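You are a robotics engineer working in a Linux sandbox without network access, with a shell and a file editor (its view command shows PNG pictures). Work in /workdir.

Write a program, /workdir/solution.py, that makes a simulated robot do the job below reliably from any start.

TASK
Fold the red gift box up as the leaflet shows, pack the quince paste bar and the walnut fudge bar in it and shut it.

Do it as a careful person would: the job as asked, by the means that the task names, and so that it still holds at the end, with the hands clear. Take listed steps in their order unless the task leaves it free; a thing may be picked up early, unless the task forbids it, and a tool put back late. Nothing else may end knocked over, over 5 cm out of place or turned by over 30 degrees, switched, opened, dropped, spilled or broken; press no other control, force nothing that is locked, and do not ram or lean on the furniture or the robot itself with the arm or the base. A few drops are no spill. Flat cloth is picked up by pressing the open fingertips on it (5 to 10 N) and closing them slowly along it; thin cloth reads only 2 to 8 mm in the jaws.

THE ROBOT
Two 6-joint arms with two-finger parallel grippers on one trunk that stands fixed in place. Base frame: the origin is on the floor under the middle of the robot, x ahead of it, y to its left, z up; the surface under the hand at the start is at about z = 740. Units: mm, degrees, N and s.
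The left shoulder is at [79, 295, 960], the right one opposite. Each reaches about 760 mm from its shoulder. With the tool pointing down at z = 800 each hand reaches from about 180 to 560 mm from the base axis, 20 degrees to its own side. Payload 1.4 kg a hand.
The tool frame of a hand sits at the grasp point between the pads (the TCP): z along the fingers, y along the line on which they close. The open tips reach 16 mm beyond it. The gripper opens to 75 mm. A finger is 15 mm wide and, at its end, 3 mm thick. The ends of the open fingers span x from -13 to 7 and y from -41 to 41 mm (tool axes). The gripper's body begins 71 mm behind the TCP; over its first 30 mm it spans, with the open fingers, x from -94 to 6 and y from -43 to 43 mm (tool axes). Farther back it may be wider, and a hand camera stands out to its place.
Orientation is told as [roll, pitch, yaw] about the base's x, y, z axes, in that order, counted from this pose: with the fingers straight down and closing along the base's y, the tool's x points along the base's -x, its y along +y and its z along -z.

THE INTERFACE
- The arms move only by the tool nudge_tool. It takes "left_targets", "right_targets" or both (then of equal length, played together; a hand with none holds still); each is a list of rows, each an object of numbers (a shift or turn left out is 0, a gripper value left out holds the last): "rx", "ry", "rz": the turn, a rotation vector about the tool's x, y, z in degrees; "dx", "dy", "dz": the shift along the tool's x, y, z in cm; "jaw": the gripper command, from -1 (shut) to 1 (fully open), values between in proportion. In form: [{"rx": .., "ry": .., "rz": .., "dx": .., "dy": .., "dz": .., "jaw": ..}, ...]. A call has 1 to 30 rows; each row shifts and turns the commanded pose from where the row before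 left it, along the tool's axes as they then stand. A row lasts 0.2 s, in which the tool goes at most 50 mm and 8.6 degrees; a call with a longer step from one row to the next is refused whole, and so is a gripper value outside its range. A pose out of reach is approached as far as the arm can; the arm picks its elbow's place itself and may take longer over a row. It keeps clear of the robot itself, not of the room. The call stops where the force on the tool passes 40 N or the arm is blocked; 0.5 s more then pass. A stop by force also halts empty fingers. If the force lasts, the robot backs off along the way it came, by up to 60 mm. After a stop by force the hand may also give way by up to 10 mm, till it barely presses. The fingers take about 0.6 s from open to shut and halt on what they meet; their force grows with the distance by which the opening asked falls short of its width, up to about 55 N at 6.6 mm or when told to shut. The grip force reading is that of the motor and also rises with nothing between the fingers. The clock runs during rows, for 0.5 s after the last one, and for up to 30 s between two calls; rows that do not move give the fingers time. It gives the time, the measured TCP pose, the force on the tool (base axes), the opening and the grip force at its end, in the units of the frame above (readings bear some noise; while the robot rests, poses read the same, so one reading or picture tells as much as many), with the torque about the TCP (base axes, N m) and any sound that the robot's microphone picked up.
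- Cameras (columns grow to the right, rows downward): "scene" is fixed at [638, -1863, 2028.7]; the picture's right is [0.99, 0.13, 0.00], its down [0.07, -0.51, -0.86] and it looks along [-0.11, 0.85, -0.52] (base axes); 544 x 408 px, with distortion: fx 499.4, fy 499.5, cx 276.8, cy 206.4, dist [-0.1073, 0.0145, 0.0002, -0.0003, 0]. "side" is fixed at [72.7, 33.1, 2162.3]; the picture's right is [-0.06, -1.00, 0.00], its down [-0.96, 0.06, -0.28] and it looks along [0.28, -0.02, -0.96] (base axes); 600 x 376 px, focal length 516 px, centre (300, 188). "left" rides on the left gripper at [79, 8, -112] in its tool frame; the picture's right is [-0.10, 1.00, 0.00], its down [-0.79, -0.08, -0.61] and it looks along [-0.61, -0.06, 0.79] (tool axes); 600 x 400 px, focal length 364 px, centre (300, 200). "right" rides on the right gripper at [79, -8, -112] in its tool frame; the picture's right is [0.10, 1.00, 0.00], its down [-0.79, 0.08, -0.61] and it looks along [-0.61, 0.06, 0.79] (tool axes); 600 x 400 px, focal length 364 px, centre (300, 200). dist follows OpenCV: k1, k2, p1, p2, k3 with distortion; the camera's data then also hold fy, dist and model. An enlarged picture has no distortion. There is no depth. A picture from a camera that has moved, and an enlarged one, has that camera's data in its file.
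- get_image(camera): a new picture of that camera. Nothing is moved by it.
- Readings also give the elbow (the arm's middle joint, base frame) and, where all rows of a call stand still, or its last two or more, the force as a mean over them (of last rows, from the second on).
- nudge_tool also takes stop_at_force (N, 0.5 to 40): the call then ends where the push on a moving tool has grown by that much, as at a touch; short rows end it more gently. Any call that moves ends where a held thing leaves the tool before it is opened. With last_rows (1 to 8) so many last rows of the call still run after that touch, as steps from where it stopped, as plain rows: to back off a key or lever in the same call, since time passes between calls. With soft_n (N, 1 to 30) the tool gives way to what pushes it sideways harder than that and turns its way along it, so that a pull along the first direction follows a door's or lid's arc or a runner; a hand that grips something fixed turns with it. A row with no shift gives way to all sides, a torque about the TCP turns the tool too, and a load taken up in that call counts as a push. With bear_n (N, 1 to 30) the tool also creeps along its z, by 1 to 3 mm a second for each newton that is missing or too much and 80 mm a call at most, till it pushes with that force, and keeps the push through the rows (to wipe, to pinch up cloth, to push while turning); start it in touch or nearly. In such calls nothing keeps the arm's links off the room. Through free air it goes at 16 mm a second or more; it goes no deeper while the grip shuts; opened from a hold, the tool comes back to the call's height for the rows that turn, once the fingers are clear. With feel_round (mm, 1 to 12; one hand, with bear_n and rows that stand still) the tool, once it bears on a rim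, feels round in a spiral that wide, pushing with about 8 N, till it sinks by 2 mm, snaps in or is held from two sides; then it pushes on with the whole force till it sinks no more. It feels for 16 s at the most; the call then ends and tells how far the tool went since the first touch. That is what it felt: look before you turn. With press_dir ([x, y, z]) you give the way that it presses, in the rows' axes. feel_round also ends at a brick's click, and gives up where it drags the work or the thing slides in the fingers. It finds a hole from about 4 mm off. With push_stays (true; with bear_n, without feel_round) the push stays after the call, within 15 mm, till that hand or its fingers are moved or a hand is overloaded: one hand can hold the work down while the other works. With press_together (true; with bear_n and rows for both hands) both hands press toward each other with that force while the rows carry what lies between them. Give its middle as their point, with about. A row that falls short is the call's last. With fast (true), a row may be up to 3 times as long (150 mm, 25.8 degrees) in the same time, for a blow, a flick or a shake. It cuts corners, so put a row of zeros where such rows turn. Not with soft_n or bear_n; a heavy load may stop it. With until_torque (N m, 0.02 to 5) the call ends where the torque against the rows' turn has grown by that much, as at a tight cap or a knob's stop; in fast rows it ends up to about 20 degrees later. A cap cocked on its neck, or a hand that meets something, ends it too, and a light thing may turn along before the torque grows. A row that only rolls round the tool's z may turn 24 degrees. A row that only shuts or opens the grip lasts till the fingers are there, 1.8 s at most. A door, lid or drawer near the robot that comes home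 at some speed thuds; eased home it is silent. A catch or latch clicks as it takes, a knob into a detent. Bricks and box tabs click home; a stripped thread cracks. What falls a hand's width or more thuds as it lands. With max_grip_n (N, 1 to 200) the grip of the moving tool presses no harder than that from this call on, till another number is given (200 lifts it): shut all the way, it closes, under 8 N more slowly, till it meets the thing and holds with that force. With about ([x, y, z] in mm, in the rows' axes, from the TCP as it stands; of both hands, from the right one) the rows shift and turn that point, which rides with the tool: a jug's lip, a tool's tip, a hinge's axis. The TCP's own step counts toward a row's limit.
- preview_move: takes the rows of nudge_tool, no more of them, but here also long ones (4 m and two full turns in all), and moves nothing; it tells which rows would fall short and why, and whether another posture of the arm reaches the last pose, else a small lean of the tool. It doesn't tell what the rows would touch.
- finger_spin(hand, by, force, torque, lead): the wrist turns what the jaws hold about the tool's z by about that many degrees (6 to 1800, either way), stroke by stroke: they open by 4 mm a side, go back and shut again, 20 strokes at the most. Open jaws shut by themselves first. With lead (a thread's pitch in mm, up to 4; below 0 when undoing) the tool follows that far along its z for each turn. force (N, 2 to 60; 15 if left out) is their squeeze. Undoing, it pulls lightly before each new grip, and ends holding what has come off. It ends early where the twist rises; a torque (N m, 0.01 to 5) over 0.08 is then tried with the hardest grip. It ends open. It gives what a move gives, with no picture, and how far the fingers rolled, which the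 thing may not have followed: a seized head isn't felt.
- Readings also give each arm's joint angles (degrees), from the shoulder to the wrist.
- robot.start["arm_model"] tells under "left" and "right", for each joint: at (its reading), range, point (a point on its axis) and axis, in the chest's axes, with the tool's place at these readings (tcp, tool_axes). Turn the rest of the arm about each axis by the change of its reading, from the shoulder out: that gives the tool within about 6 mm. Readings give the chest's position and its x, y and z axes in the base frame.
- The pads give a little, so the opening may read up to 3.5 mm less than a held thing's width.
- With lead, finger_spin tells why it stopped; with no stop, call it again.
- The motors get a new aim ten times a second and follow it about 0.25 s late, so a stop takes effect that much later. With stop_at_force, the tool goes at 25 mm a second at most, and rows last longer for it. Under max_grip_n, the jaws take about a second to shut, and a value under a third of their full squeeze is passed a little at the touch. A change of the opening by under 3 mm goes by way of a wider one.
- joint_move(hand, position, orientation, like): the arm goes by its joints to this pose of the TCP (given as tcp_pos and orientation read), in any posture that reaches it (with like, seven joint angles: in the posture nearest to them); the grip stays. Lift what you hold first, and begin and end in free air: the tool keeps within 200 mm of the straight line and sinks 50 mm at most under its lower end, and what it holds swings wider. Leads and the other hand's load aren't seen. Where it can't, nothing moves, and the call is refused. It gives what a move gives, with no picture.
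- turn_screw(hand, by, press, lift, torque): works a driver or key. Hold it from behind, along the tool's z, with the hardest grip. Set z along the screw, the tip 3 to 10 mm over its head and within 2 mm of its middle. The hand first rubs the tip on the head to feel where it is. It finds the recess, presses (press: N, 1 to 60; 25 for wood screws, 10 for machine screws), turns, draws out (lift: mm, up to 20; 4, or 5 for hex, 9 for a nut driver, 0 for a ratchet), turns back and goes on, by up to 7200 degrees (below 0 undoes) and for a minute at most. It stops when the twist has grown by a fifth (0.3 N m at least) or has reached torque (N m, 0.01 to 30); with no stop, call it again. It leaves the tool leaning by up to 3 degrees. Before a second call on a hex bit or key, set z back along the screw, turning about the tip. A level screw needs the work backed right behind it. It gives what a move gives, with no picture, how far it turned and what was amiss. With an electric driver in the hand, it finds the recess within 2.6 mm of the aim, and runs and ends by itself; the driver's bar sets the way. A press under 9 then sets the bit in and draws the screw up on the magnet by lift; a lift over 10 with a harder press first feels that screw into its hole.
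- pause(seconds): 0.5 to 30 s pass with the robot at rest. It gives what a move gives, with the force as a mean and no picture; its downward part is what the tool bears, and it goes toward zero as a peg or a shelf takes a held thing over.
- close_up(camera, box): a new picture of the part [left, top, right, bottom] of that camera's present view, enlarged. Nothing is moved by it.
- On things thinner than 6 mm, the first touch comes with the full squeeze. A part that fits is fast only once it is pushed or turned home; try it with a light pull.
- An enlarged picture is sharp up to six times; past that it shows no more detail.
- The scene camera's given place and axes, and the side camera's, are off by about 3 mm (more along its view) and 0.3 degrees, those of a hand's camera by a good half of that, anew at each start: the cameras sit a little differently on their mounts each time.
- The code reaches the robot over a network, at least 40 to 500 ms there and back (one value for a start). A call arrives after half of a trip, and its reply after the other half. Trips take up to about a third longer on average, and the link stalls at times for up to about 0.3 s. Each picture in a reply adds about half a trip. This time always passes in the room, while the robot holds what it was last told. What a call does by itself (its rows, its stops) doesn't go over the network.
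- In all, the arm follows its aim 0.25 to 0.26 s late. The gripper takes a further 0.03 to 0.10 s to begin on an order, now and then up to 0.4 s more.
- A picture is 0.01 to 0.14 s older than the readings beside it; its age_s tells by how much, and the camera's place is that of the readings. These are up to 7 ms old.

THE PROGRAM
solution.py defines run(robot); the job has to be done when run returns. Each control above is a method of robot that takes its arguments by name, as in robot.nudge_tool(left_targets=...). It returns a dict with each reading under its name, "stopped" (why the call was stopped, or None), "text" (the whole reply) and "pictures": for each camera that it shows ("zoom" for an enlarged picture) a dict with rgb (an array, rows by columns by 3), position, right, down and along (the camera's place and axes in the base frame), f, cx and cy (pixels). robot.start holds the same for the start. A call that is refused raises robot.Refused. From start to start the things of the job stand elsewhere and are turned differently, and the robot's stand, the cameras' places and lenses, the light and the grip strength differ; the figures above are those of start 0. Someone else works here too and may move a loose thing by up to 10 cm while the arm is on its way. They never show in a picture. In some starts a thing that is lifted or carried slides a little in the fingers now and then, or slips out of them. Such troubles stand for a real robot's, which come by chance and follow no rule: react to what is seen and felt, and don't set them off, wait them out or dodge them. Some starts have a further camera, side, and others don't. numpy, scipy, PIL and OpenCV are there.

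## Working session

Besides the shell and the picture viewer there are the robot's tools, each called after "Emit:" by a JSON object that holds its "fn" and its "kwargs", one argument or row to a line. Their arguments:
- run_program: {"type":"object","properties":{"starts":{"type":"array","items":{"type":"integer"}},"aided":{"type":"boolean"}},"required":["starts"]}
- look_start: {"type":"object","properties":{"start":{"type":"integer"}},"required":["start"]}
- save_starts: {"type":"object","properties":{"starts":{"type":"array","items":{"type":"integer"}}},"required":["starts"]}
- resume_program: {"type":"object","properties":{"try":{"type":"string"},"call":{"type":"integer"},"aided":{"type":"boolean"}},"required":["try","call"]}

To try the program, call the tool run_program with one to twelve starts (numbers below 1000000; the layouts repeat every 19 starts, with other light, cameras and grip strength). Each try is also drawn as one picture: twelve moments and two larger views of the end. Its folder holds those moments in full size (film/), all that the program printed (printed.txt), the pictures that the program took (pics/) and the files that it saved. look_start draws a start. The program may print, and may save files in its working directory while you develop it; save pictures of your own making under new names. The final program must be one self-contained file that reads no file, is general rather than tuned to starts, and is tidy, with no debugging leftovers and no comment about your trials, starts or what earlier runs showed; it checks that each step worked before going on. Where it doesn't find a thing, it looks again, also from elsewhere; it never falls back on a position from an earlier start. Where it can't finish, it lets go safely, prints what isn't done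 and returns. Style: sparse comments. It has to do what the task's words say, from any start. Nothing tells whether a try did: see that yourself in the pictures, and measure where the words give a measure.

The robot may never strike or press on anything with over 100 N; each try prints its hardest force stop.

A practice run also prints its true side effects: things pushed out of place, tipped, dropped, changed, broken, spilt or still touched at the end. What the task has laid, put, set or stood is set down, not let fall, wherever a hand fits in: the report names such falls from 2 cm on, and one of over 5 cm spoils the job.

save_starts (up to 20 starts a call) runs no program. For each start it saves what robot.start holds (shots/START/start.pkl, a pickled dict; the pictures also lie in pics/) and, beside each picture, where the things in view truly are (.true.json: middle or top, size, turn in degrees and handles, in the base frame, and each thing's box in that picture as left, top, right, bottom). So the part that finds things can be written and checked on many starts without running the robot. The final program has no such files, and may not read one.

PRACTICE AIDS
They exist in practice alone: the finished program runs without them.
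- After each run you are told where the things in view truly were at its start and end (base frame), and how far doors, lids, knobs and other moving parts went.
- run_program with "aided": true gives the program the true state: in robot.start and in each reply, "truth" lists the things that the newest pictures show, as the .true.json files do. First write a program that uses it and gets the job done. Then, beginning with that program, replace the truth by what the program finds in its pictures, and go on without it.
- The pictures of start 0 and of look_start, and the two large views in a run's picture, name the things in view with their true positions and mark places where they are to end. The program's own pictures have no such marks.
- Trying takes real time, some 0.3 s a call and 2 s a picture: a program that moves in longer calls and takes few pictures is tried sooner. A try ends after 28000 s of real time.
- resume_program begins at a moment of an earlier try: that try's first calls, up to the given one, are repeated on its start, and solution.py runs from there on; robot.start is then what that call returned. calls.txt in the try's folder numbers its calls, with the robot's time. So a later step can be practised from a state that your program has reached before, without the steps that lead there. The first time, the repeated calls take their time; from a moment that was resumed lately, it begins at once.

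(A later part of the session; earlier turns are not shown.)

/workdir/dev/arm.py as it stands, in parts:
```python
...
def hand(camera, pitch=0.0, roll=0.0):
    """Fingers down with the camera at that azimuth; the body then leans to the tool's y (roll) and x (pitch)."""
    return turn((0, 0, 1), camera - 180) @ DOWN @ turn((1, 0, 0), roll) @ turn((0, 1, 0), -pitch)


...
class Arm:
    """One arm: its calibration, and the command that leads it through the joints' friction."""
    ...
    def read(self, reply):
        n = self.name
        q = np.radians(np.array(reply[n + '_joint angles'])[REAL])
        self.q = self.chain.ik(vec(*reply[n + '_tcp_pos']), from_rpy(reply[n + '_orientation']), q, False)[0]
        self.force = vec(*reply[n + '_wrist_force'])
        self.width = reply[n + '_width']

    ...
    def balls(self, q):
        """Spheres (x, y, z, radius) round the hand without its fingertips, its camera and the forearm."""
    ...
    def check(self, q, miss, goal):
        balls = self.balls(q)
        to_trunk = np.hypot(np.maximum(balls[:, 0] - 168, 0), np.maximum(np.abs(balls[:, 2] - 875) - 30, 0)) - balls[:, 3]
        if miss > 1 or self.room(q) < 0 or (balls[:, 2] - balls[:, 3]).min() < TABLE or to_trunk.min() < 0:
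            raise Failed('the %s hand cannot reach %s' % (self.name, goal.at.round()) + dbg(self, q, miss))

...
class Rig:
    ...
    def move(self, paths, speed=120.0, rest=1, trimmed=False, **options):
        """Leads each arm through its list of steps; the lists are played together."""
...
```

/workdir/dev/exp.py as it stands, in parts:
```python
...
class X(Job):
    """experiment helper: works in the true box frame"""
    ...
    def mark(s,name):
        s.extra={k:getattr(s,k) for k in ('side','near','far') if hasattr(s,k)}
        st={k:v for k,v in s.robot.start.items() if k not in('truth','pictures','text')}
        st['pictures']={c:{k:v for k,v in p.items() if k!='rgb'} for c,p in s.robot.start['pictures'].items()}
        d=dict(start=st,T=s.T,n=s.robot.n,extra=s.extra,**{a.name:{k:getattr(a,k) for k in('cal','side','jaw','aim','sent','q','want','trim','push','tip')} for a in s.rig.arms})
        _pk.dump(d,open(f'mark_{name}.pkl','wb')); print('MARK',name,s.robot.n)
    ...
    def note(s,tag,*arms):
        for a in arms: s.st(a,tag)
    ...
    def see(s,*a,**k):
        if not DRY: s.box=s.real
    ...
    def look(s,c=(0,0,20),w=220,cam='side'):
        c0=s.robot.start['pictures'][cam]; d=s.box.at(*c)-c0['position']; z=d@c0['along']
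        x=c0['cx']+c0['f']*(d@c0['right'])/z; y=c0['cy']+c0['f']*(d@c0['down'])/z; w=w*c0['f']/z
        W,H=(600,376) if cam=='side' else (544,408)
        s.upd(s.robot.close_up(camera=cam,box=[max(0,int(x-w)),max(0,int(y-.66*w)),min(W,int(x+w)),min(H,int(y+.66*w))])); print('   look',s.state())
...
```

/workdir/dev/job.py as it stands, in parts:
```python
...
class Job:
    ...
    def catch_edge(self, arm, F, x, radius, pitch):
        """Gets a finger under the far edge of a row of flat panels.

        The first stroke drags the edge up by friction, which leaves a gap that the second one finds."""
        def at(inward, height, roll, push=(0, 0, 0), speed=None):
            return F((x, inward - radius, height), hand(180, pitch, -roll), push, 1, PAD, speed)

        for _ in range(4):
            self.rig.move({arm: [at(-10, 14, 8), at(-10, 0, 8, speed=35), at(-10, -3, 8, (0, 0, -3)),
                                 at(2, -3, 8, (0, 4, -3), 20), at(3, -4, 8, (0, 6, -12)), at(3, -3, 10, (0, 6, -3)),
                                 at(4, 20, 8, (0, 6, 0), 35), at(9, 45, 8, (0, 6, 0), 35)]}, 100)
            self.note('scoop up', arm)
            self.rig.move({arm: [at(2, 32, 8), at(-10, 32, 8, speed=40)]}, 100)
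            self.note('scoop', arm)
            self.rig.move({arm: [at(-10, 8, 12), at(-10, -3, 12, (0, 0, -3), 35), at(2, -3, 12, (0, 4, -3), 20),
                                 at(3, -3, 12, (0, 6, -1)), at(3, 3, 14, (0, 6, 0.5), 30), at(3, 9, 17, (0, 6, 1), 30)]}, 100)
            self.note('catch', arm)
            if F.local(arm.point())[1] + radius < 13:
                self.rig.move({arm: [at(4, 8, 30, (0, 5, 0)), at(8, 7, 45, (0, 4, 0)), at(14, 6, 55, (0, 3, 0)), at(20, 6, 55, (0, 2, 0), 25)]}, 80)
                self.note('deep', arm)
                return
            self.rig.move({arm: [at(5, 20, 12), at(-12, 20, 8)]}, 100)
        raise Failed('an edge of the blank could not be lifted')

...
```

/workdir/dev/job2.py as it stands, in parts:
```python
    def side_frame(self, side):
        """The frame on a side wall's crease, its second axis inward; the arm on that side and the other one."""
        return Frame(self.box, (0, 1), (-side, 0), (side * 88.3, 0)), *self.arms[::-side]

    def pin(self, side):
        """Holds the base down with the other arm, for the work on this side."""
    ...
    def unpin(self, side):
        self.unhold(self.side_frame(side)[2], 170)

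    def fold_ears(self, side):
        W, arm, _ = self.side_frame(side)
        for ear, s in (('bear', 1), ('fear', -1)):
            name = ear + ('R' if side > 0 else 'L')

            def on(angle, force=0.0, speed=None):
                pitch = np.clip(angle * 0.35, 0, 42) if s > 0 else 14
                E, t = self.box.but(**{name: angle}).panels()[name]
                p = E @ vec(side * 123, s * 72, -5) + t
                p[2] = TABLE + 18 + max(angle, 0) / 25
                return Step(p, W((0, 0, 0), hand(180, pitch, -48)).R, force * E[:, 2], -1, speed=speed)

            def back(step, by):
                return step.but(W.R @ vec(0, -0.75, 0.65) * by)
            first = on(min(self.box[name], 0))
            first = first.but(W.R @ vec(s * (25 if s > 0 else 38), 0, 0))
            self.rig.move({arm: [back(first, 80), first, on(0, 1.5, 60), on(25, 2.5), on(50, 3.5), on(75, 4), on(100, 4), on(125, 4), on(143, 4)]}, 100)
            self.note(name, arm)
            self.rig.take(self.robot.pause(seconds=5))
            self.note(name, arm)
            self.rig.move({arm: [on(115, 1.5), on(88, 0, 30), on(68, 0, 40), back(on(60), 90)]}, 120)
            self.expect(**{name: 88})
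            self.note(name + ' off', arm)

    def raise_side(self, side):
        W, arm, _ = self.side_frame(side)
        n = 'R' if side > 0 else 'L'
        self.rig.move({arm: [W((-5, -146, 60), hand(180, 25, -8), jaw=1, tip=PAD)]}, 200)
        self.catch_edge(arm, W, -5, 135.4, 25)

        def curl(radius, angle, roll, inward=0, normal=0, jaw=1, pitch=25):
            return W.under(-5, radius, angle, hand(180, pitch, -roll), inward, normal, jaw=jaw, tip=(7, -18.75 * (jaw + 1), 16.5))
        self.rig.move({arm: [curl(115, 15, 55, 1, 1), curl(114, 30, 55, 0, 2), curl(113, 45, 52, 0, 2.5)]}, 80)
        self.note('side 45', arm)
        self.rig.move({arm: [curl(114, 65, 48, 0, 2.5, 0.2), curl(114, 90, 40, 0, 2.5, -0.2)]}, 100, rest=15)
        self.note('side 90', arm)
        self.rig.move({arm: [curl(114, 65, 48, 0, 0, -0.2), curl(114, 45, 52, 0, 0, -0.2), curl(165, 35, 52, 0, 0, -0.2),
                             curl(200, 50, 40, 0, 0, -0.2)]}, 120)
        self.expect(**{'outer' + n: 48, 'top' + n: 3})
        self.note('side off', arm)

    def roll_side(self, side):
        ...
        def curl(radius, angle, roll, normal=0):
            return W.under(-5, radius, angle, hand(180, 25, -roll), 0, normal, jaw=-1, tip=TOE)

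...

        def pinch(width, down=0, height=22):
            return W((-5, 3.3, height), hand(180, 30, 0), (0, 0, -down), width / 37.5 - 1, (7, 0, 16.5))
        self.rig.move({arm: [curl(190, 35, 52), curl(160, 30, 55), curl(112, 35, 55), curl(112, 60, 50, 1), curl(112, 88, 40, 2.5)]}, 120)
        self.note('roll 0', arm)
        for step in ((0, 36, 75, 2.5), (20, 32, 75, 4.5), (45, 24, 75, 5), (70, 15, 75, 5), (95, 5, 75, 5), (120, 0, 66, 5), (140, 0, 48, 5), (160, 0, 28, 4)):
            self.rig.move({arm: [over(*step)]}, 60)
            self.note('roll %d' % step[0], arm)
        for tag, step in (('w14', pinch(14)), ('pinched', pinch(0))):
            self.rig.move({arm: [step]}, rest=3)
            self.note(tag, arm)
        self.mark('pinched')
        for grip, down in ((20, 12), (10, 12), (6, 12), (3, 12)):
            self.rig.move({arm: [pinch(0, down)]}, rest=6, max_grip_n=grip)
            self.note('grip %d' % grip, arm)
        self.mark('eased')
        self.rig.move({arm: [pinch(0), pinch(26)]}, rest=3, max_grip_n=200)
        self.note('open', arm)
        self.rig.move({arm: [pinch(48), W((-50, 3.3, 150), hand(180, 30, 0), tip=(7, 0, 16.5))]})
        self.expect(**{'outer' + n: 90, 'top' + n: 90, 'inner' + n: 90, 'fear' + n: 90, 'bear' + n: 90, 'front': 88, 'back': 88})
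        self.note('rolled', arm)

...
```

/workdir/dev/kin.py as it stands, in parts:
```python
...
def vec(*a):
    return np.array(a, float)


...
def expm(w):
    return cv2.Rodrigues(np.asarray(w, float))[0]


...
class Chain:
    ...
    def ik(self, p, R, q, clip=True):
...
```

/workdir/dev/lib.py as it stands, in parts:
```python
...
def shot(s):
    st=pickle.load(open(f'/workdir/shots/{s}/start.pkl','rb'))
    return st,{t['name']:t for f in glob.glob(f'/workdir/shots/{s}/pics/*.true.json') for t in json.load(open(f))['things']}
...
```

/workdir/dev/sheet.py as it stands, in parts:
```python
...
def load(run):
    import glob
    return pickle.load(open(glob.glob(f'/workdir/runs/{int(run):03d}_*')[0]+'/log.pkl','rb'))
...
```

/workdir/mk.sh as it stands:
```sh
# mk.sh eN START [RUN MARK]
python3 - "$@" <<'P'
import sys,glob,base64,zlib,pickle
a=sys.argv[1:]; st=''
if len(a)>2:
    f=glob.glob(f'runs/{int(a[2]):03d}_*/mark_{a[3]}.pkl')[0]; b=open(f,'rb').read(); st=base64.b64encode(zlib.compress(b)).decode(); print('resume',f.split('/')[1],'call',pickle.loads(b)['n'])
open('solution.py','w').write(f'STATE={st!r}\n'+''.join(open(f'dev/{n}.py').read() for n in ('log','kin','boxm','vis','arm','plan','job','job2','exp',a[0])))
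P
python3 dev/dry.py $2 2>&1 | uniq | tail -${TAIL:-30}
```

```bash
cd /workdir
python3 - <<'P'
s=open('dev/job2.py').read()
a=s.index("        for tag, step in (('w14'"); b=s.index("        self.note('open', arm)")
s=s[:a]+"""        self.rig.move({arm: [pinch(15, 0, 30)]}, 40, rest=3)
        self.note('w15', arm)
        self.rig.move({arm: [pinch(0, 0, 30)]}, rest=6, max_grip_n=5)
        self.note('pinched', arm)
        self.rig.move({arm: [pinch(0, 10, 28), pinch(0, 20, 24)]}, 40, rest=3)
        self.note('down', arm)
        self.rig.move({arm: [pinch(0, 0, 24), pinch(26, 0, 24)]}, rest=3, max_grip_n=200)
"""+s[b:]
s=s.replace("on(125, 4), on(143, 4)]","on(125, 4), on(148 + 5 * s, 4)]")
open('dev/job2.py','w').write(s)
P
cat > dev/e24.py <<'E'
def go(robot):
    x=X(robot); W,arm,_=x.side_frame(-1)
    x.rig.move({arm: [W((-5, 3.3, 30), hand(180, 30, 0), jaw=0.2,tip=(7,0,16.5)), W((-50, 3.3, 150), hand(180, 30, 0), tip=(7, 0, 16.5))]})
    x.unpin(-1); x.look((40,0,30),w=170); x.see(); x.pin(1); x.mark('pinR')
    x.look((130,0,30),w=95)
    x.fold_ears(1); x.mark('earsR'); x.raise_side(1); x.mark('outerR'); x.roll_side(1); x.mark('rollR'); x.look(w=200)
E
HIT=1 sh mk.sh e24 17 56 tried
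```

```text
resume 056_start17 call 117
call 119 touch r/base/fing@0 r/front/fing@0 r/fearR/body@0 r/outerR/fing@0
call 148 touch r/fearR/fing@0
call 149 touch r/fearR/fing@0
call 151 touch r/front/body@0 r/fearR/fing@0 r/outerR/fing@0 r/topR/fing@0 r/innerR/body@0 r/bearR/fing@3
call 152 touch r/outerR/fing@0
sim time 89.00000000000051
```

Emit:
{"fn": "resume_program", "kwargs": {
  "try": "056_start17",
  "call": 117,
  "aided": true
}}

```text
start 17: the program crashed; ended at 333 s after 11 calls; force stops 0; side effects: gift box is still touched; picture: runs/057_start17/film.png
truly, at the start (base frame, mm): red gift box middle [458.0, -45.0, 741.0], turned -49.0 degrees; quince paste bar middle [435.0, 341.0, 749.0], turned -130.0 degrees; red gift box inside top [461.0, -43.0, 743.0], turned -49.0 degrees; walnut fudge bar middle [392.0, -300.0, 749.0], turned -36.0 degrees; red gift box left inner wall middle [333.0, 101.0, 741.0], turned to 0.0 degrees (shut 90.0, open 0.0); red gift box left wall top middle [356.0, 74.0, 741.0], turned to 0.0 degrees (shut 90.0, open 0.0); red gift box left front ear middle [322.0, -18.0, 741.0], turned to -0.0 degrees (shut 90.0, open 0.0); red gift box left outer wall middle [379.0, 47.0, 741.0], turned to -0.0 degrees (shut 90.0, open 0.0); red gift box left back ear middle [452.0, 93.0, 741.0], turned to 0.0 degrees (shut 90.0, open 0.0); red gift box front wall middle [392.0, -101.0, 741.0], turned to 0.0 degrees (shut 90.0, open 0.0); red gift box left lid wing middle [522.0, 143.0, 741.0], turned to 0.0 degrees (shut 90.0, open 0.0); red gift box back wall middle [524.0, 11.0, 741.0], turned to -0.0 degrees (shut 90.0, open 0.0); red gift box right front ear middle [464.0, -183.0, 741.0], turned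 to -0.0 degrees (shut 90.0, open 0.0); red gift box lid middle [588.0, 66.0, 741.0], turned to -0.0 degrees (shut 90.0, open 0.0); red gift box right outer wall middle [536.0, -137.0, 741.0], turned to -0.0 degrees (shut 90.0, open 0.0)
truly, at the end (base frame, mm): red gift box middle [425.0, -2.0, 741.0], turned -91.0 degrees; quince paste bar middle [435.0, 341.0, 749.0], turned -130.0 degrees; red gift box inside top [429.0, -2.0, 743.0], turned -91.0 degrees; walnut fudge bar middle [392.0, -300.0, 749.0], turned -36.0 degrees; red gift box left inner wall middle [428.0, 80.0, 776.0], turned to 100.1 degrees (shut 90.0, open 0.0); red gift box left outer wall middle [428.0, 87.0, 774.0], turned to 89.6 degrees (shut 90.0, open 0.0); red gift box left front ear middle [395.0, 84.0, 774.0], turned to 89.5 degrees (shut 90.0, open 0.0); red gift box front wall middle [369.0, 0.0, 774.0], turned to 86.3 degrees (shut 90.0, open 0.0); red gift box left back ear middle [462.0, 82.0, 775.0], turned to 89.4 degrees (shut 90.0, open 0.0); red gift box left wall top middle [428.0, 83.0, 807.0], turned to 79.2 degrees (shut 90.0, open 0.0); red gift box back wall middle [483.0, -3.0, 774.0], turned to 83.2 degrees (shut 90.0, open 0.0); red gift box right front ear middle [351.0, -103.0, 771.0], turned to -42.1 degrees (shut 90.0, open 0.0); red gift box right back ear middle [457.0, -86.0, 775.0], turned to 92.8 degrees (shut 90.0, open 0.0); red gift box lid middle [499.0, -4.0, 857.0], turned to -6.0 degrees (shut 90.0, open 0.0); red gift box left lid wing middle [501.0, 97.0, 857.0], turned to 1.3 degrees (shut 90.0, open 0.0); red gift box right inner wall middle [420.0, -194.0, 742.0], turned to 0.0 degrees (shut 90.0, open 0.0)
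truly, parts that move: red gift box left inner wall turns from 90 (shut) to 0 (open) degrees: 0 at the start, 0 to 111 on the way, 100.1 at the end; red gift box left wall top turns from 90 (shut) to 0 (open) degrees: 0 at the start, 0 to 79.9 on the way, 79.2 at the end; red gift box left front ear turns from 90 (shut) to 0 (open) degrees: -0 at the start, -0 to 89.7 on the way, 89.5 at the end; red gift box left outer wall turns from 90 (shut) to 0 (open) degrees: -0 at the start, -0 to 90.1 on the way, 89.6 at the end; red gift box left back ear turns from 90 (shut) to 0 (open) degrees: 0 at the start, 0 to 89.6 on the way, 89.4 at the end; red gift box front wall turns from 90 (shut) to 0 (open) degrees: 0 at the start, 0 to 86.3 on the way, 86.3 at the end; red gift box left lid wing turns from 90 (shut) to 0 (open) degrees: 0 at the start, 0 to 1.4 on the way, 1.3 at the end; red gift box back wall turns from 90 (shut) to 0 (open) degrees: -0 at the start, -0 to 83.3 on the way, 83.2 at the end
   look innerL=100 topL=79 fearL=90 outerL=90 bearL=89 front=86 wingL=1.4 fearR=-42 lid=-6 tuck=-1.1 box 425,-1,741 -91 0
pin l 123 tip (-32 -7 -2) err (-1 4 2) rot (0 0 1) F (-4 -6 27) w0.2 g39 | innerL=100 topL=79 fearL=90 outerL=90 bearL=89 front=86 wingL=1.4 back=83 fearR=-42 lid=-6 box 425,-1,741 -91 0
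MARK pinR 123
   look innerL=100 topL=79 fearL=90 outerL=90 bearL=89 front=86 wingL=1.4 back=83 fearR=-42 lid=-6 box 425,-1,741 -91 0
bearR r 125 tip (53 38 25) err (0 -5 -1) rot (0 0 1) F (2 -3 1) w0.0 g35 | innerL=100 topL=79 fearL=90 outerL=90 bearL=89 front=86 back=83 fearR=-42 bearR=158 box 425,-2,741 -91 0
bearR r 126 tip (53 39 25) err (0 -6 -1) rot (0 0 1) F (1 -3 2) w0.0 g35 | innerL=100 topL=79 fearL=90 outerL=90 bearL=89 front=86 back=83 fearR=-42 bearR=159 box 425,-2,741 -91 0
bearR off r 127 tip (178 24 78) err (-2 3 1) rot (1 0 0) F (-1 0 -2) w0.0 g36 | innerL=100 topL=79 fearL=90 outerL=90 bearL=89 front=86 back=83 bearR=93 box 425,-2,741 -91 0
real time 65.1 calls 128
Traceback (most recent call last):
  File "solution.py", line 959, in run
    try: go(robot)
         ~~^^^^^^^
  File "solution.py", line 1036, in go
    x.fold_ears(1); x.mark('earsR'); x.raise_side(1); x.mark('outerR'); x.roll_side(1); x.mark('rollR'); x.look(w=200)
    ~~~~~~~~~~~^^^
  File "solution.py", line 872, in fold_ears
    self.rig.move({arm: [back(first, 80), first, on(0, 1.5, 60), on(25, 2.5), on(50, 3.5), on(75, 4), on(100, 4), on(125, 4), on(148 + 5 * s, 4)]}, 100)
    ~~~~~~~~~~~~~^^^^^^^^^^^^^^^^^^^^^^^^^^^^^^^^^^^^^^^^^^^^^^^^^^^^^^^^^^^^^^^^^^^^^^^^^^^^^^^^^^^^^^^^^^^^^^^^^^^^^^^^^^^^^^^^^^^^^^^^^^^^^^^^^^^^^^^
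  File "solution.py", line 540, in move
    return self.play(rows, **options)
           ~~~~~~~~~^^^^^^^^^^^^^^^^^
  File "solution.py", line 511, in play
    raise Failed([l for l in reply['text'].split('\n') if 'out of reach' in l][0])
<run_path>.Failed: right hand out of reach, approached as far as the arm can: row 9 (row 9: the arm would meet the robot's body; short by 26.0 mm and 4.0 degrees)
```

```bash
cd /workdir; cat dev/lib.py; cat > dev/t26.py <<'E'
from lib import *
log=pickle.load(open(glob.glob('/workdir/runs/057_*/log.pkl')[0],'rb'))
st,_=shot(17); A=Arm('right',st)
d=pickle.load(open(glob.glob('/workdir/runs/057_*/mark_pinR.pkl')[0],'rb'))
p,R=d['right']['sent']; q=d['right']['aim']
for n,(name,k,r) in enumerate(log):
    if n>6 and 'right_targets' in k:
        for i,row in enumerate(k['right_targets']):
            p=p+R@vec(row['dx'],row['dy'],row['dz'])*10; R=R@expm(np.radians([row['rx'],row['ry'],row['rz']]))
            q=A.chain.ik(p,R,q)[0]
            if n==len(log)-1 and i<14:
                B=A.balls(q); t=np.hypot(np.maximum(B[:,0]-168,0),np.maximum(abs(B[:,2]-875)-30,0))-B[:,3]; j=t.argmin()
                print(i+1,p.round(),np.degrees(q).round(),j,B[j].round(),t[j].round(1), 'minx',(B[:,0]-B[:,3]).min().round(), B[(B[:,0]-B[:,3]).argmin()].round())
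print(log[-1][2]['text'][:1500])
E
python3 dev/t26.py; grep -l "robot's body" runs/*/printed.txt runs/*/calls.txt 2>/dev/null
```

```text
import sys,pickle,json,glob,time
sys.path.insert(0,'/workdir/dev'); import sheet
for _f in ('kin','boxm','vis','arm','plan','geo'): exec(compile(open(f'/workdir/dev/{_f}.py').read(),_f,'exec'))
np.set_printoptions(precision=1,suppress=True,linewidth=170)
def shot(s):
    st=pickle.load(open(f'/workdir/shots/{s}/start.pkl','rb'))
    return st,{t['name']:t for f in glob.glob(f'/workdir/shots/{s}/pics/*.true.json') for t in json.load(open(f))['things']}
def overlay(view,box,shift=None):
    im=view.rgb.copy()
    for n,(R,t) in box.panels().items():
        x=view.project(np.array([(u,v,CARD/2) for u,v in PANELS[n][3]])@R.T+t,shift)
        cv2.polylines(im,[np.int32(np.clip(x-.5,-2e4,2e4)*8)],True,(0,255,0),1,cv2.LINE_AA,3)
    return im
1 [ 417. -188.  841.] [ -3.  23. 130.  -6.  44.  19.] 12 [ 299. -245.  880.   20.] 111.2 minx 142.0 [ 182. -306. 1204.   40.]
2 [ 399. -185.  840.] [ -3.  20. 134.  -7.  44.  18.] 12 [ 282. -244.  879.   20.] 94.0 minx 132.0 [ 172. -305. 1208.   40.]
3 [ 380. -183.  838.] [ -2.  18. 138.  -7.  43.  17.] 12 [ 264. -244.  879.   20.] 76.4 minx 122.0 [ 162. -304. 1211.   40.]
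4 [ 361. -180.  837.] [ -2.  16. 141.  -7.  43.  16.] 12 [ 247. -243.  878.   20.] 58.9 minx 112.0 [ 152. -303. 1214.   40.]
5 [ 342. -178.  835.] [ -2.  13. 145.  -7.  43.  16.] 12 [ 229. -242.  878.   20.] 41.3 minx 102.0 [ 142. -302. 1217.   40.]
6 [ 324. -177.  833.] [ -1.  11. 148.  -8.  43.  15.] 12 [ 212. -242.  878.   20.] 24.0 minx 91.0 [ 131. -302. 1219.   40.]
7 [ 305. -175.  832.] [ -1.   9. 152.  -8.  43.  15.] 12 [ 195. -242.  877.   20.] 6.7 minx 81.0 [ 121. -301. 1221.   40.]
8 [ 286. -174.  830.] [ -1.   6. 155.  -7.  43.  14.] 12 [ 177. -242.  877.   20.] -11.0 minx 69.0 [ 109. -301. 1223.   40.]
9 [ 301. -159.  811.] [  3.  13. 157. -22.  47.  25.] 12 [ 187. -217.  860.   20.] -1.1 minx 100.0 [ 140. -295. 1217.   40.]
10 [ 300. -142.  800.] [  7.  18. 158. -31.  49.  30.] 12 [ 186. -201.  849.   20.] -1.8 minx 119.0 [ 159. -287. 1212.   40.]
11 [ 299. -125.  789.] [ 11.  23. 158. -40.  51.  34.] 12 [ 185. -185.  837.   20.] -1.1 minx 140.0 [ 180. -276. 1204.   40.]
12 [ 304. -108.  780.] [ 15.  28. 157. -47.  53.  38.] 12 [ 190. -168.  826.   20.] 8.8 minx 159.0 [ 199. -262. 1193.   40.]
13 [ 300. -117.  774.] [ 12.  28. 153. -36.  49.  32.] 12 [ 193. -184.  828.   20.] 10.4 minx 161.0 [ 201. -269. 1193.   40.]
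14 [ 312. -120.  775.] [ 11.  29. 150. -33.  48.  30.] 12 [ 204. -187.  828.   20.] 20.4 minx 164.0 [ 204. -271. 1192.   40.]
time_s: 333.2
left_tcp_pos: [420.9, 35.8, 753.8]
left_orientation: [-13.3, -28.8, 1.4]
left_wrist_force: [-6.5, 4.1, 25.5]
left_wrist_torque: [-0.01, 0.03, 0.05]
left_width: 0.2
left_grip_force: 39.0
left_joint angles: [35.3, 38.5, 0.0, 112.9, -2.5, 95.5, 31.8]
left_elbow: [211.0, 193.2, 1166.8]
right_tcp_pos: [288.1, -175.1, 823.9]
right_orientation: [49.8, -14.0, -11.7]
right_wrist_force: [2.5, -1.5, -2.3]
right_wrist_torque: [0.0, 0.07, -0.03]
right_width: 0.0
right_grip_force: 35.8
right_joint angles: [-0.7, 8.0, 0.0, 154.7, -8.1, 43.9, 15.4]
right_elbow: [118.2, -298.2, 1220.4]
right hand out of reach, approached as far as the arm can: row 9 (row 9: the arm would meet the robot's body; short by 26.0 mm and 4.0 degrees)
right joints allow a turn about the tool's z of: [110.0, 0.0]
chest position: [-0.4, 0.2, 960.0]
chest axes: [[1.0, 0.0, 0.0005], [0.0, 1.0, -0.0001], [-0.0005, 0.0001, 1.0]]
runs/019_start12/printed.txt
runs/044_start17/printed.txt
runs/057_start17/printed.txt
```

View /workdir/runs/057_start17/film.png

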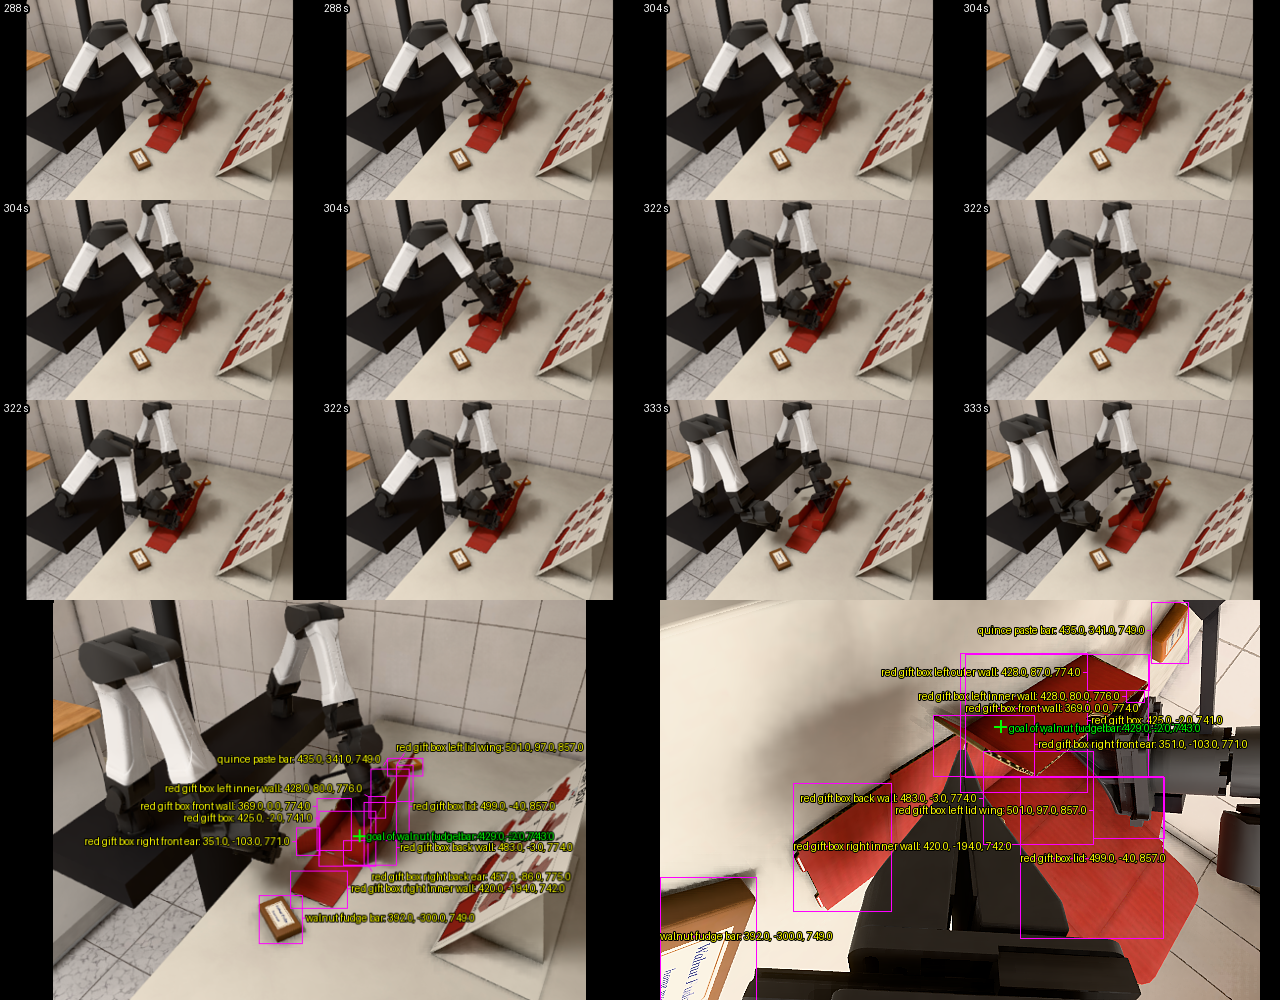

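```bash
cd /workdir; python3 - <<'P'
s=open('dev/job2.py').read()
s=s.replace("pitch = np.clip(angle * 0.35, 0, 42) if s > 0 else 14","pitch = np.clip(angle * 0.35, 0, 42) if s > 0 else np.clip(14 + angle / 3, 0, 14)")
open('dev/job2.py','w').write(s)
s=open('dev/arm.py').read()
s=s.replace("np.maximum(balls[:, 0] - 168, 0), np.maximum(np.abs(balls[:, 2] - 875) - 30, 0)","np.maximum(balls[:, 0] - 180, 0), np.maximum(np.abs(balls[:, 2] - 865) - 40, 0)")
open('dev/arm.py','w').write(s)
P
cat > dev/e24.py <<'E'
def go(robot):
    x=X(robot)
    x.look((130,0,30),w=95)
    x.fold_ears(1); x.mark('earsR'); x.raise_side(1); x.mark('outerR'); x.roll_side(1); x.mark('rollR'); x.look(w=200)
E
HIT=1 sh mk.sh e24 17 57 pinR
```

```text
resume 057_start17 call 123
call 148 touch r/fearR/fing@0
call 149 touch r/fearR/fing@0
call 151 touch r/front/body@0 r/fearR/fing@0 r/outerR/fing@0 r/topR/fing@0 r/innerR/body@0 r/bearR/fing@3
call 152 touch r/outerR/fing@0
sim time 77.20000000000044
```

Emit:
{"fn": "resume_program", "kwargs": {
  "try": "057_start17",
  "call": 123,
  "aided": true
}}

```text
start 17: the program ran to its end; ended at 393 s after 30 calls; force stops 0; side effects: gift box is still touched; picture: runs/058_start17/film.png
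truly, at the start (base frame, mm): red gift box middle [458.0, -45.0, 741.0], turned -49.0 degrees; quince paste bar middle [435.0, 341.0, 749.0], turned -130.0 degrees; red gift box inside top [461.0, -43.0, 743.0], turned -49.0 degrees; walnut fudge bar middle [392.0, -300.0, 749.0], turned -36.0 degrees; red gift box left inner wall middle [333.0, 101.0, 741.0], turned to 0.0 degrees (shut 90.0, open 0.0); red gift box left wall top middle [356.0, 74.0, 741.0], turned to 0.0 degrees (shut 90.0, open 0.0); red gift box left front ear middle [322.0, -18.0, 741.0], turned to -0.0 degrees (shut 90.0, open 0.0); red gift box left outer wall middle [379.0, 47.0, 741.0], turned to -0.0 degrees (shut 90.0, open 0.0); red gift box left back ear middle [452.0, 93.0, 741.0], turned to 0.0 degrees (shut 90.0, open 0.0); red gift box front wall middle [392.0, -101.0, 741.0], turned to 0.0 degrees (shut 90.0, open 0.0); red gift box left lid wing middle [522.0, 143.0, 741.0], turned to 0.0 degrees (shut 90.0, open 0.0); red gift box back wall middle [524.0, 11.0, 741.0], turned to -0.0 degrees (shut 90.0, open 0.0); red gift box right front ear middle [464.0, -183.0, 741.0], turned to -0.0 degrees (shut 90.0, open 0.0); red gift box lid middle [588.0, 66.0, 741.0], turned to -0.0 degrees (shut 90.0, open 0.0); red gift box right outer wall middle [536.0, -137.0, 741.0], turned to -0.0 degrees (shut 90.0, open 0.0)
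truly, at the end (base frame, mm): red gift box middle [429.0, -2.0, 741.0], turned -91.0 degrees; quince paste bar middle [435.0, 341.0, 749.0], turned -130.0 degrees; red gift box inside top [433.0, -2.0, 743.0], turned -91.0 degrees; walnut fudge bar middle [392.0, -300.0, 749.0], turned -36.0 degrees; red gift box left inner wall middle [430.0, 79.0, 776.0], turned to 100.4 degrees (shut 90.0, open 0.0); red gift box left outer wall middle [430.0, 86.0, 774.0], turned to 89.7 degrees (shut 90.0, open 0.0); red gift box left front ear middle [400.0, 83.0, 772.0], turned to 89.5 degrees (shut 90.0, open 0.0); red gift box front wall middle [375.0, -1.0, 774.0], turned to 90.2 degrees (shut 90.0, open 0.0); red gift box left wall top middle [430.0, 83.0, 807.0], turned to 78.8 degrees (shut 90.0, open 0.0); red gift box back wall middle [487.0, -3.0, 774.0], turned to 83.2 degrees (shut 90.0, open 0.0); red gift box right front ear middle [398.0, -87.0, 772.0], turned to 89.8 degrees (shut 90.0, open 0.0); red gift box right back ear middle [462.0, -86.0, 775.0], turned to 93.6 degrees (shut 90.0, open 0.0); red gift box lid middle [503.0, -3.0, 857.0], turned to -6.2 degrees (shut 90.0, open 0.0); red gift box left lid wing middle [504.0, 98.0, 857.0], turned to 1.3 degrees (shut 90.0, open 0.0); red gift box right lid wing middle [501.0, -104.0, 857.0], turned to 0.0 degrees (shut 90.0, open 0.0); red gift box right outer wall middle [427.0, -123.0, 742.0], turned to 0.4 degrees (shut 90.0, open 0.0)
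truly, parts that move: red gift box left inner wall turns from 90 (shut) to 0 (open) degrees: 0 at the start, 0 to 100.4 on the way, 100.4 at the end; red gift box left wall top turns from 90 (shut) to 0 (open) degrees: 0 at the start, 0 to 79.2 on the way, 78.8 at the end; red gift box left front ear turns from 90 (shut) to 0 (open) degrees: -0 at the start, -0 to 89.5 on the way, 89.5 at the end; red gift box left outer wall turns from 90 (shut) to 0 (open) degrees: -0 at the start, -0 to 89.7 on the way, 89.7 at the end; red gift box left back ear turns from 90 (shut) to 0 (open) degrees: 0 at the start, 0 to 89.5 on the way, 89.4 at the end; red gift box front wall turns from 90 (shut) to 0 (open) degrees: 0 at the start, 0 to 91.2 on the way, 90.2 at the end; red gift box left lid wing turns from 90 (shut) to 0 (open) degrees: 0 at the start, 0 to 1.4 on the way, 1.3 at the end; red gift box back wall turns from 90 (shut) to 0 (open) degrees: -0 at the start, -0 to 83.3 on the way, 83.2 at the end
 bearL=89 front=85 back=83 fearR=98 outerR=0.5 topR=10 bearR=94 box 429,-2,741 -91 0
roll 45 r 142 tip (50 -25 88) err (3 16 13) rot (3 0 -1) F (2 -3 0) w75.1 g0 | innerL=100 topL=79 fearL=89 outerL=90 bearL=89 front=85 back=83 fearR=98 outerR=0.5 topR=10 bearR=94 box 429,-2,741 -91 0
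roll 70 r 143 tip (48 -24 65) err (-6 15 20) rot (3 2 0) F (1 -2 1) w75.1 g0 | innerL=100 topL=79 fearL=89 outerL=90 bearL=89 front=85 back=83 fearR=98 outerR=0.5 topR=10 bearR=94 box 429,-2,741 -91 0
roll 95 r 144 tip (53 -22 44) err (-15 13 22) rot (3 3 1) F (3 -3 0) w75.1 g0 | innerL=100 topL=79 fearL=89 outerL=90 bearL=89 front=85 back=83 fearR=98 outerR=0.5 topR=10 innerR=11 bearR=94 box 429,-2,741 -91 0
roll 120 r 145 tip (67 -19 26) err (-24 10 21) rot (3 5 2) F (3 -3 1) w66.1 g0 | innerL=100 topL=79 fearL=89 outerL=90 bearL=89 front=85 back=83 fearR=98 outerR=0.5 topR=10 innerR=11 bearR=94 box 429,-2,741 -91 0
roll 140 r 146 tip (78 -16 16) err (-26 7 19) rot (1 5 2) F (-1 0 2) w48.0 g0 | innerL=100 topL=79 fearL=89 outerL=90 bearL=89 front=85 back=83 fearR=98 outerR=0.5 topR=10 innerR=11 bearR=94 box 429,-2,741 -91 0
roll 160 r 147 tip (87 -11 15) err (-22 2 10) rot (0 4 1) F (-1 0 2) w28.1 g0 | innerL=100 topL=79 fearL=89 outerL=90 bearL=89 front=85 back=83 fearR=88 outerR=0.5 topR=10 innerR=11 bearR=94 box 429,-2,741 -91 0
w15 r 148 tip (87 -13 25) err (-3 4 5) rot (1 1 0) F (-3 2 -2) w14.9 g0 | innerL=100 topL=79 fearL=89 outerL=90 bearL=89 front=85 back=83 fearR=82 outerR=0.5 topR=10 innerR=11 bearR=94 box 429,-2,741 -91 0
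pinched r 149 tip (86 -13 25) err (-2 4 5) rot (1 0 0) F (-3 2 0) w2.6 g7 | innerL=100 topL=79 fearL=89 outerL=90 bearL=89 front=85 back=83 fearR=90 topR=10 innerR=11 bearR=94 box 429,-2,741 -91 0
down r 150 tip (85 -16 1) err (-1 7 23) rot (1 -1 -1) F (-1 0 13) w2.7 g8 | innerL=100 topL=79 fearL=90 outerL=90 bearL=90 front=91 back=83 fearR=90 topR=10 innerR=11 bearR=94 box 429,-2,741 -91 0
open r 151 tip (91 -18 4) err (-7 9 20) rot (2 1 -1) F (1 -1 -2) w26.1 g0 | innerL=100 topL=79 fearL=90 outerL=90 bearL=89 front=91 back=83 fearR=90 topR=10 innerR=11 bearR=94 box 429,-2,741 -91 0
rolled r 152 tip (87 -56 151) err (-3 2 -1) rot (0 1 0) F (0 2 -1) w48.1 g0 | innerL=100 topL=79 fearL=90 outerL=90 bearL=89 front=90 wingL=1.3 back=83 fearR=90 lid=-6 bearR=94 box 429,-2,741 -91 0
MARK rollR 152
   look innerL=100 topL=79 fearL=90 outerL=90 bearL=89 front=90 wingL=1.3 back=83 fearR=90 lid=-6 bearR=94 box 429,-2,741 -91 0
real time 151.5 calls 153
```

```bash
cd /workdir; cat runs/058*/printed.txt | sed -E 's/ (innerL|topL|fearL|outerL|bearL|wingL)=[-0-9.]+//g' | cut -c1-200 | head -24
```

```text
   look front=86 back=83 fearR=-42 lid=-6 box 424,-2,741 -91 0
bearR r 125 tip (53 39 25) err (0 -6 -1) rot (0 0 1) F (1 -3 3) w0.0 g36 | front=86 back=83 fearR=-42 bearR=159 box 425,-2,741 -91 0
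bearR r 126 tip (53 40 25) err (0 -6 -1) rot (0 0 1) F (1 -3 2) w0.0 g35 | front=86 back=83 fearR=-42 bearR=160 box 425,-2,741 -91 0
bearR off r 127 tip (178 27 78) err (-2 3 1) rot (1 0 0) F (0 -1 -1) w0.0 g36 | front=86 back=83 bearR=94 box 425,-2,741 -92 0
fearR r 128 tip (50 -41 25) err (8 13 -1) rot (2 -2 -2) F (0 4 -2) w0.0 g36 | front=85 back=83 fearR=167 lid=-6 bearR=94 box 426,-2,741 -91 0
fearR r 129 tip (50 -41 25) err (7 13 -1) rot (1 -2 -2) F (0 5 -3) w0.0 g35 | front=85 back=83 fearR=167 lid=-6 bearR=94 box 426,-2,741 -91 0
fearR off r 130 tip (175 -30 76) err (1 3 3) rot (1 0 0) F (-1 1 -2) w0.0 g35 | front=85 back=83 fearR=98 bearR=94 box 426,-2,741 -91 0
MARK earsR 130
scoop up r 132 tip (209 -8 47) err (5 2 -2) rot (1 -1 0) F (4 0 -2) w75.0 g0 | front=85 back=83 fearR=98 outerR=8 topR=14 innerR=13 bearR=94 box 426,-2,741 -91 0
scoop r 133 tip (231 -3 30) err (2 1 2) rot (0 0 0) F (-2 4 -1) w75.0 g0 | front=85 back=83 fearR=98 outerR=0.7 topR=-0.6 innerR=-0.7 bearR=94 box 426,-2,741 -92 0
catch r 134 tip (219 -7 9) err (1 5 0) rot (1 0 0) F (3 4 -2) w75.0 g0 | front=85 back=83 fearR=98 outerR=2.2 topR=1.9 innerR=1.6 bearR=94 box 426,-2,741 -92 0
deep r 135 tip (220 -9 3) err (-16 1 3) rot (2 1 4) F (12 -4 9) w75.0 g0 | front=85 back=83 fearR=98 outerR=0.6 topR=1.1 innerR=0.9 bearR=94 box 428,-1,741 -91 0
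side 45 r 136 tip (165 -8 87) err (4 0 -7) rot (0 -1 -1) F (2 -1 -1) w75.0 g0 | front=85 back=83 fearR=98 outerR=15 topR=32 innerR=34 box 428,-1,741 -91 0
side 90 r 137 tip (81 -14 115) err (8 6 0) rot (1 -1 -1) F (0 -1 -1) w30.3 g0 | front=85 back=83 fearR=98 lid=-6 bearR=94 box 428,-2,741 -91 0
side off r 138 tip (218 -10 155) err (-2 2 -1) rot (0 1 0) F (1 -2 -1) w30.3 g0 | front=85 back=83 fearR=98 lid=-6 bearR=94 box 428,-2,741 -91 0
MARK outerR 138
roll 0 r 139 tip (86 -14 115) err (7 5 -2) rot (1 -1 -1) F (0 0 -2) w0.2 g38 | front=85 back=83 fearR=98 lid=-6 outerR=0.5 bearR=94 box 429,-2,741 -91 0
roll 0 r 140 tip (78 -14 114) err (8 5 -1) rot (0 -1 -2) F (-2 4 -1) w75.1 g0 | front=85 back=83 fearR=98 outerR=0.5 topR=10 bearR=94 box 429,-2,741 -91 0
roll 20 r 141 tip (60 -19 110) err (9 10 1) rot (1 -1 -2) F (1 -1 -2) w75.1 g0 | front=85 back=83 fearR=98 outerR=0.5 topR=10 bearR=94 box 429,-2,741 -91 0
roll 45 r 142 tip (50 -25 88) err (3 16 13) rot (3 0 -1) F (2 -3 0) w75.1 g0 | front=85 back=83 fearR=98 outerR=0.5 topR=10 bearR=94 box 429,-2,741 -91 0
roll 70 r 143 tip (48 -24 65) err (-6 15 20) rot (3 2 0) F (1 -2 1) w75.1 g0 | front=85 back=83 fearR=98 outerR=0.5 topR=10 bearR=94 box 429,-2,741 -91 0
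roll 95 r 144 tip (53 -22 44) err (-15 13 22) rot (3 3 1) F (3 -3 0) w75.1 g0 | front=85 back=83 fearR=98 outerR=0.5 topR=10 innerR=11 bearR=94 box 429,-2,741 -91 0
roll 120 r 145 tip (67 -19 26) err (-24 10 21) rot (3 5 2) F (3 -3 1) w66.1 g0 | front=85 back=83 fearR=98 outerR=0.5 topR=10 innerR=11 bearR=94 box 429,-2,741 -91 0
roll 140 r 146 tip (78 -16 16) err (-26 7 19) rot (1 5 2) F (-1 0 2) w48.0 g0 | front=85 back=83 fearR=98 outerR=0.5 topR=10 innerR=11 bearR=94 box 429,-2,741 -91 0
```

View /workdir/runs/058_start17/film.png

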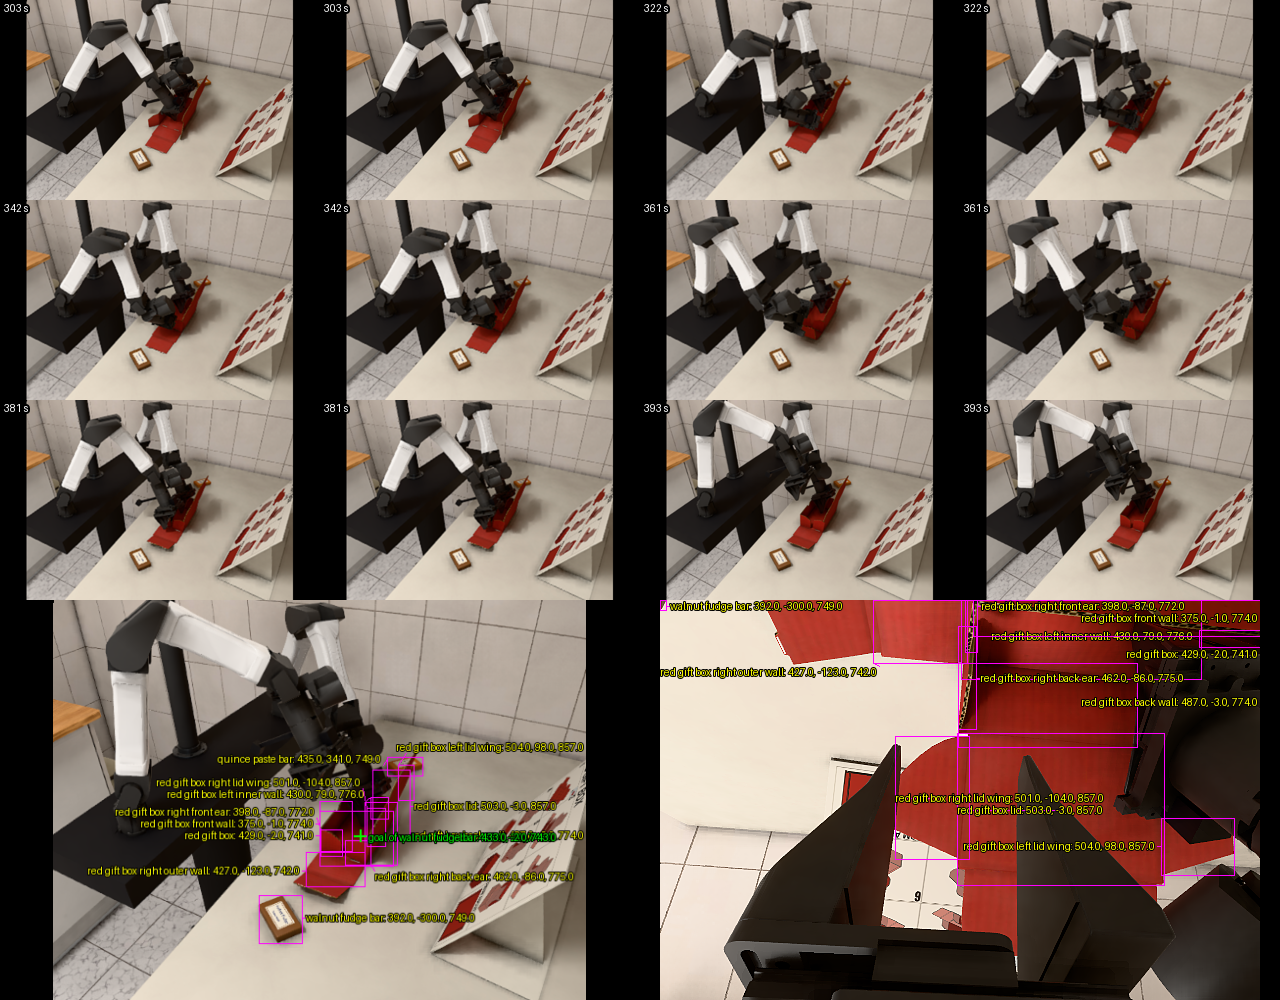

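```bash
cd /workdir; python3 - <<'P'
s=open('dev/job.py').read()
s=s.replace("""                self.rig.move({arm: [at(4, 8, 30, (0, 5, 0)), at(8, 7, 45, (0, 4, 0)), at(14, 6, 55, (0, 3, 0)), at(20, 6, 55, (0, 2, 0), 25)]}, 80)
""","""                self.rig.move({arm: [at(5, 14, 28, (0, 5, 1)), at(7, 20, 42, (0, 4, 1)), at(10, 23, 55, (0, 3.5, 1))]}, 80)
                self.note('lifted', arm)
                self.rig.move({arm: [at(20, 19, 58, (0, 2.5, 0.5), 30), at(28, 16, 58, (0, 1.5, 0.5), 30)]}, 80)
""")
open('dev/job.py','w').write(s)
s=open('dev/job2.py').read()
s=s.replace("[curl(115, 15, 55, 1, 1), curl(114, 30, 55, 0, 2)","[curl(112, 15, 56, 1, 1), curl(113, 30, 55, 0, 2)")
open('dev/job2.py','w').write(s)
P
cat > dev/e24.py <<'E'
def go(robot):
    x=X(robot)
    x.look((160,0,10),w=70)
    x.raise_side(1); x.mark('outerR'); x.roll_side(1); x.mark('rollR'); x.look(w=200)
E
HIT=1 sh mk.sh e24 17 58 earsR
```

```text
resume 058_start17 call 130
call 150 touch r/fearR/fing@0
call 153 touch r/front/body@0 r/fearR/body@0 r/outerR/fing@0 r/topR/fing@0 r/innerR/body@0 r/fearR/fing@1 r/bearR/fing@3
call 154 touch r/outerR/fing@0
sim time 50.500000000000114
```

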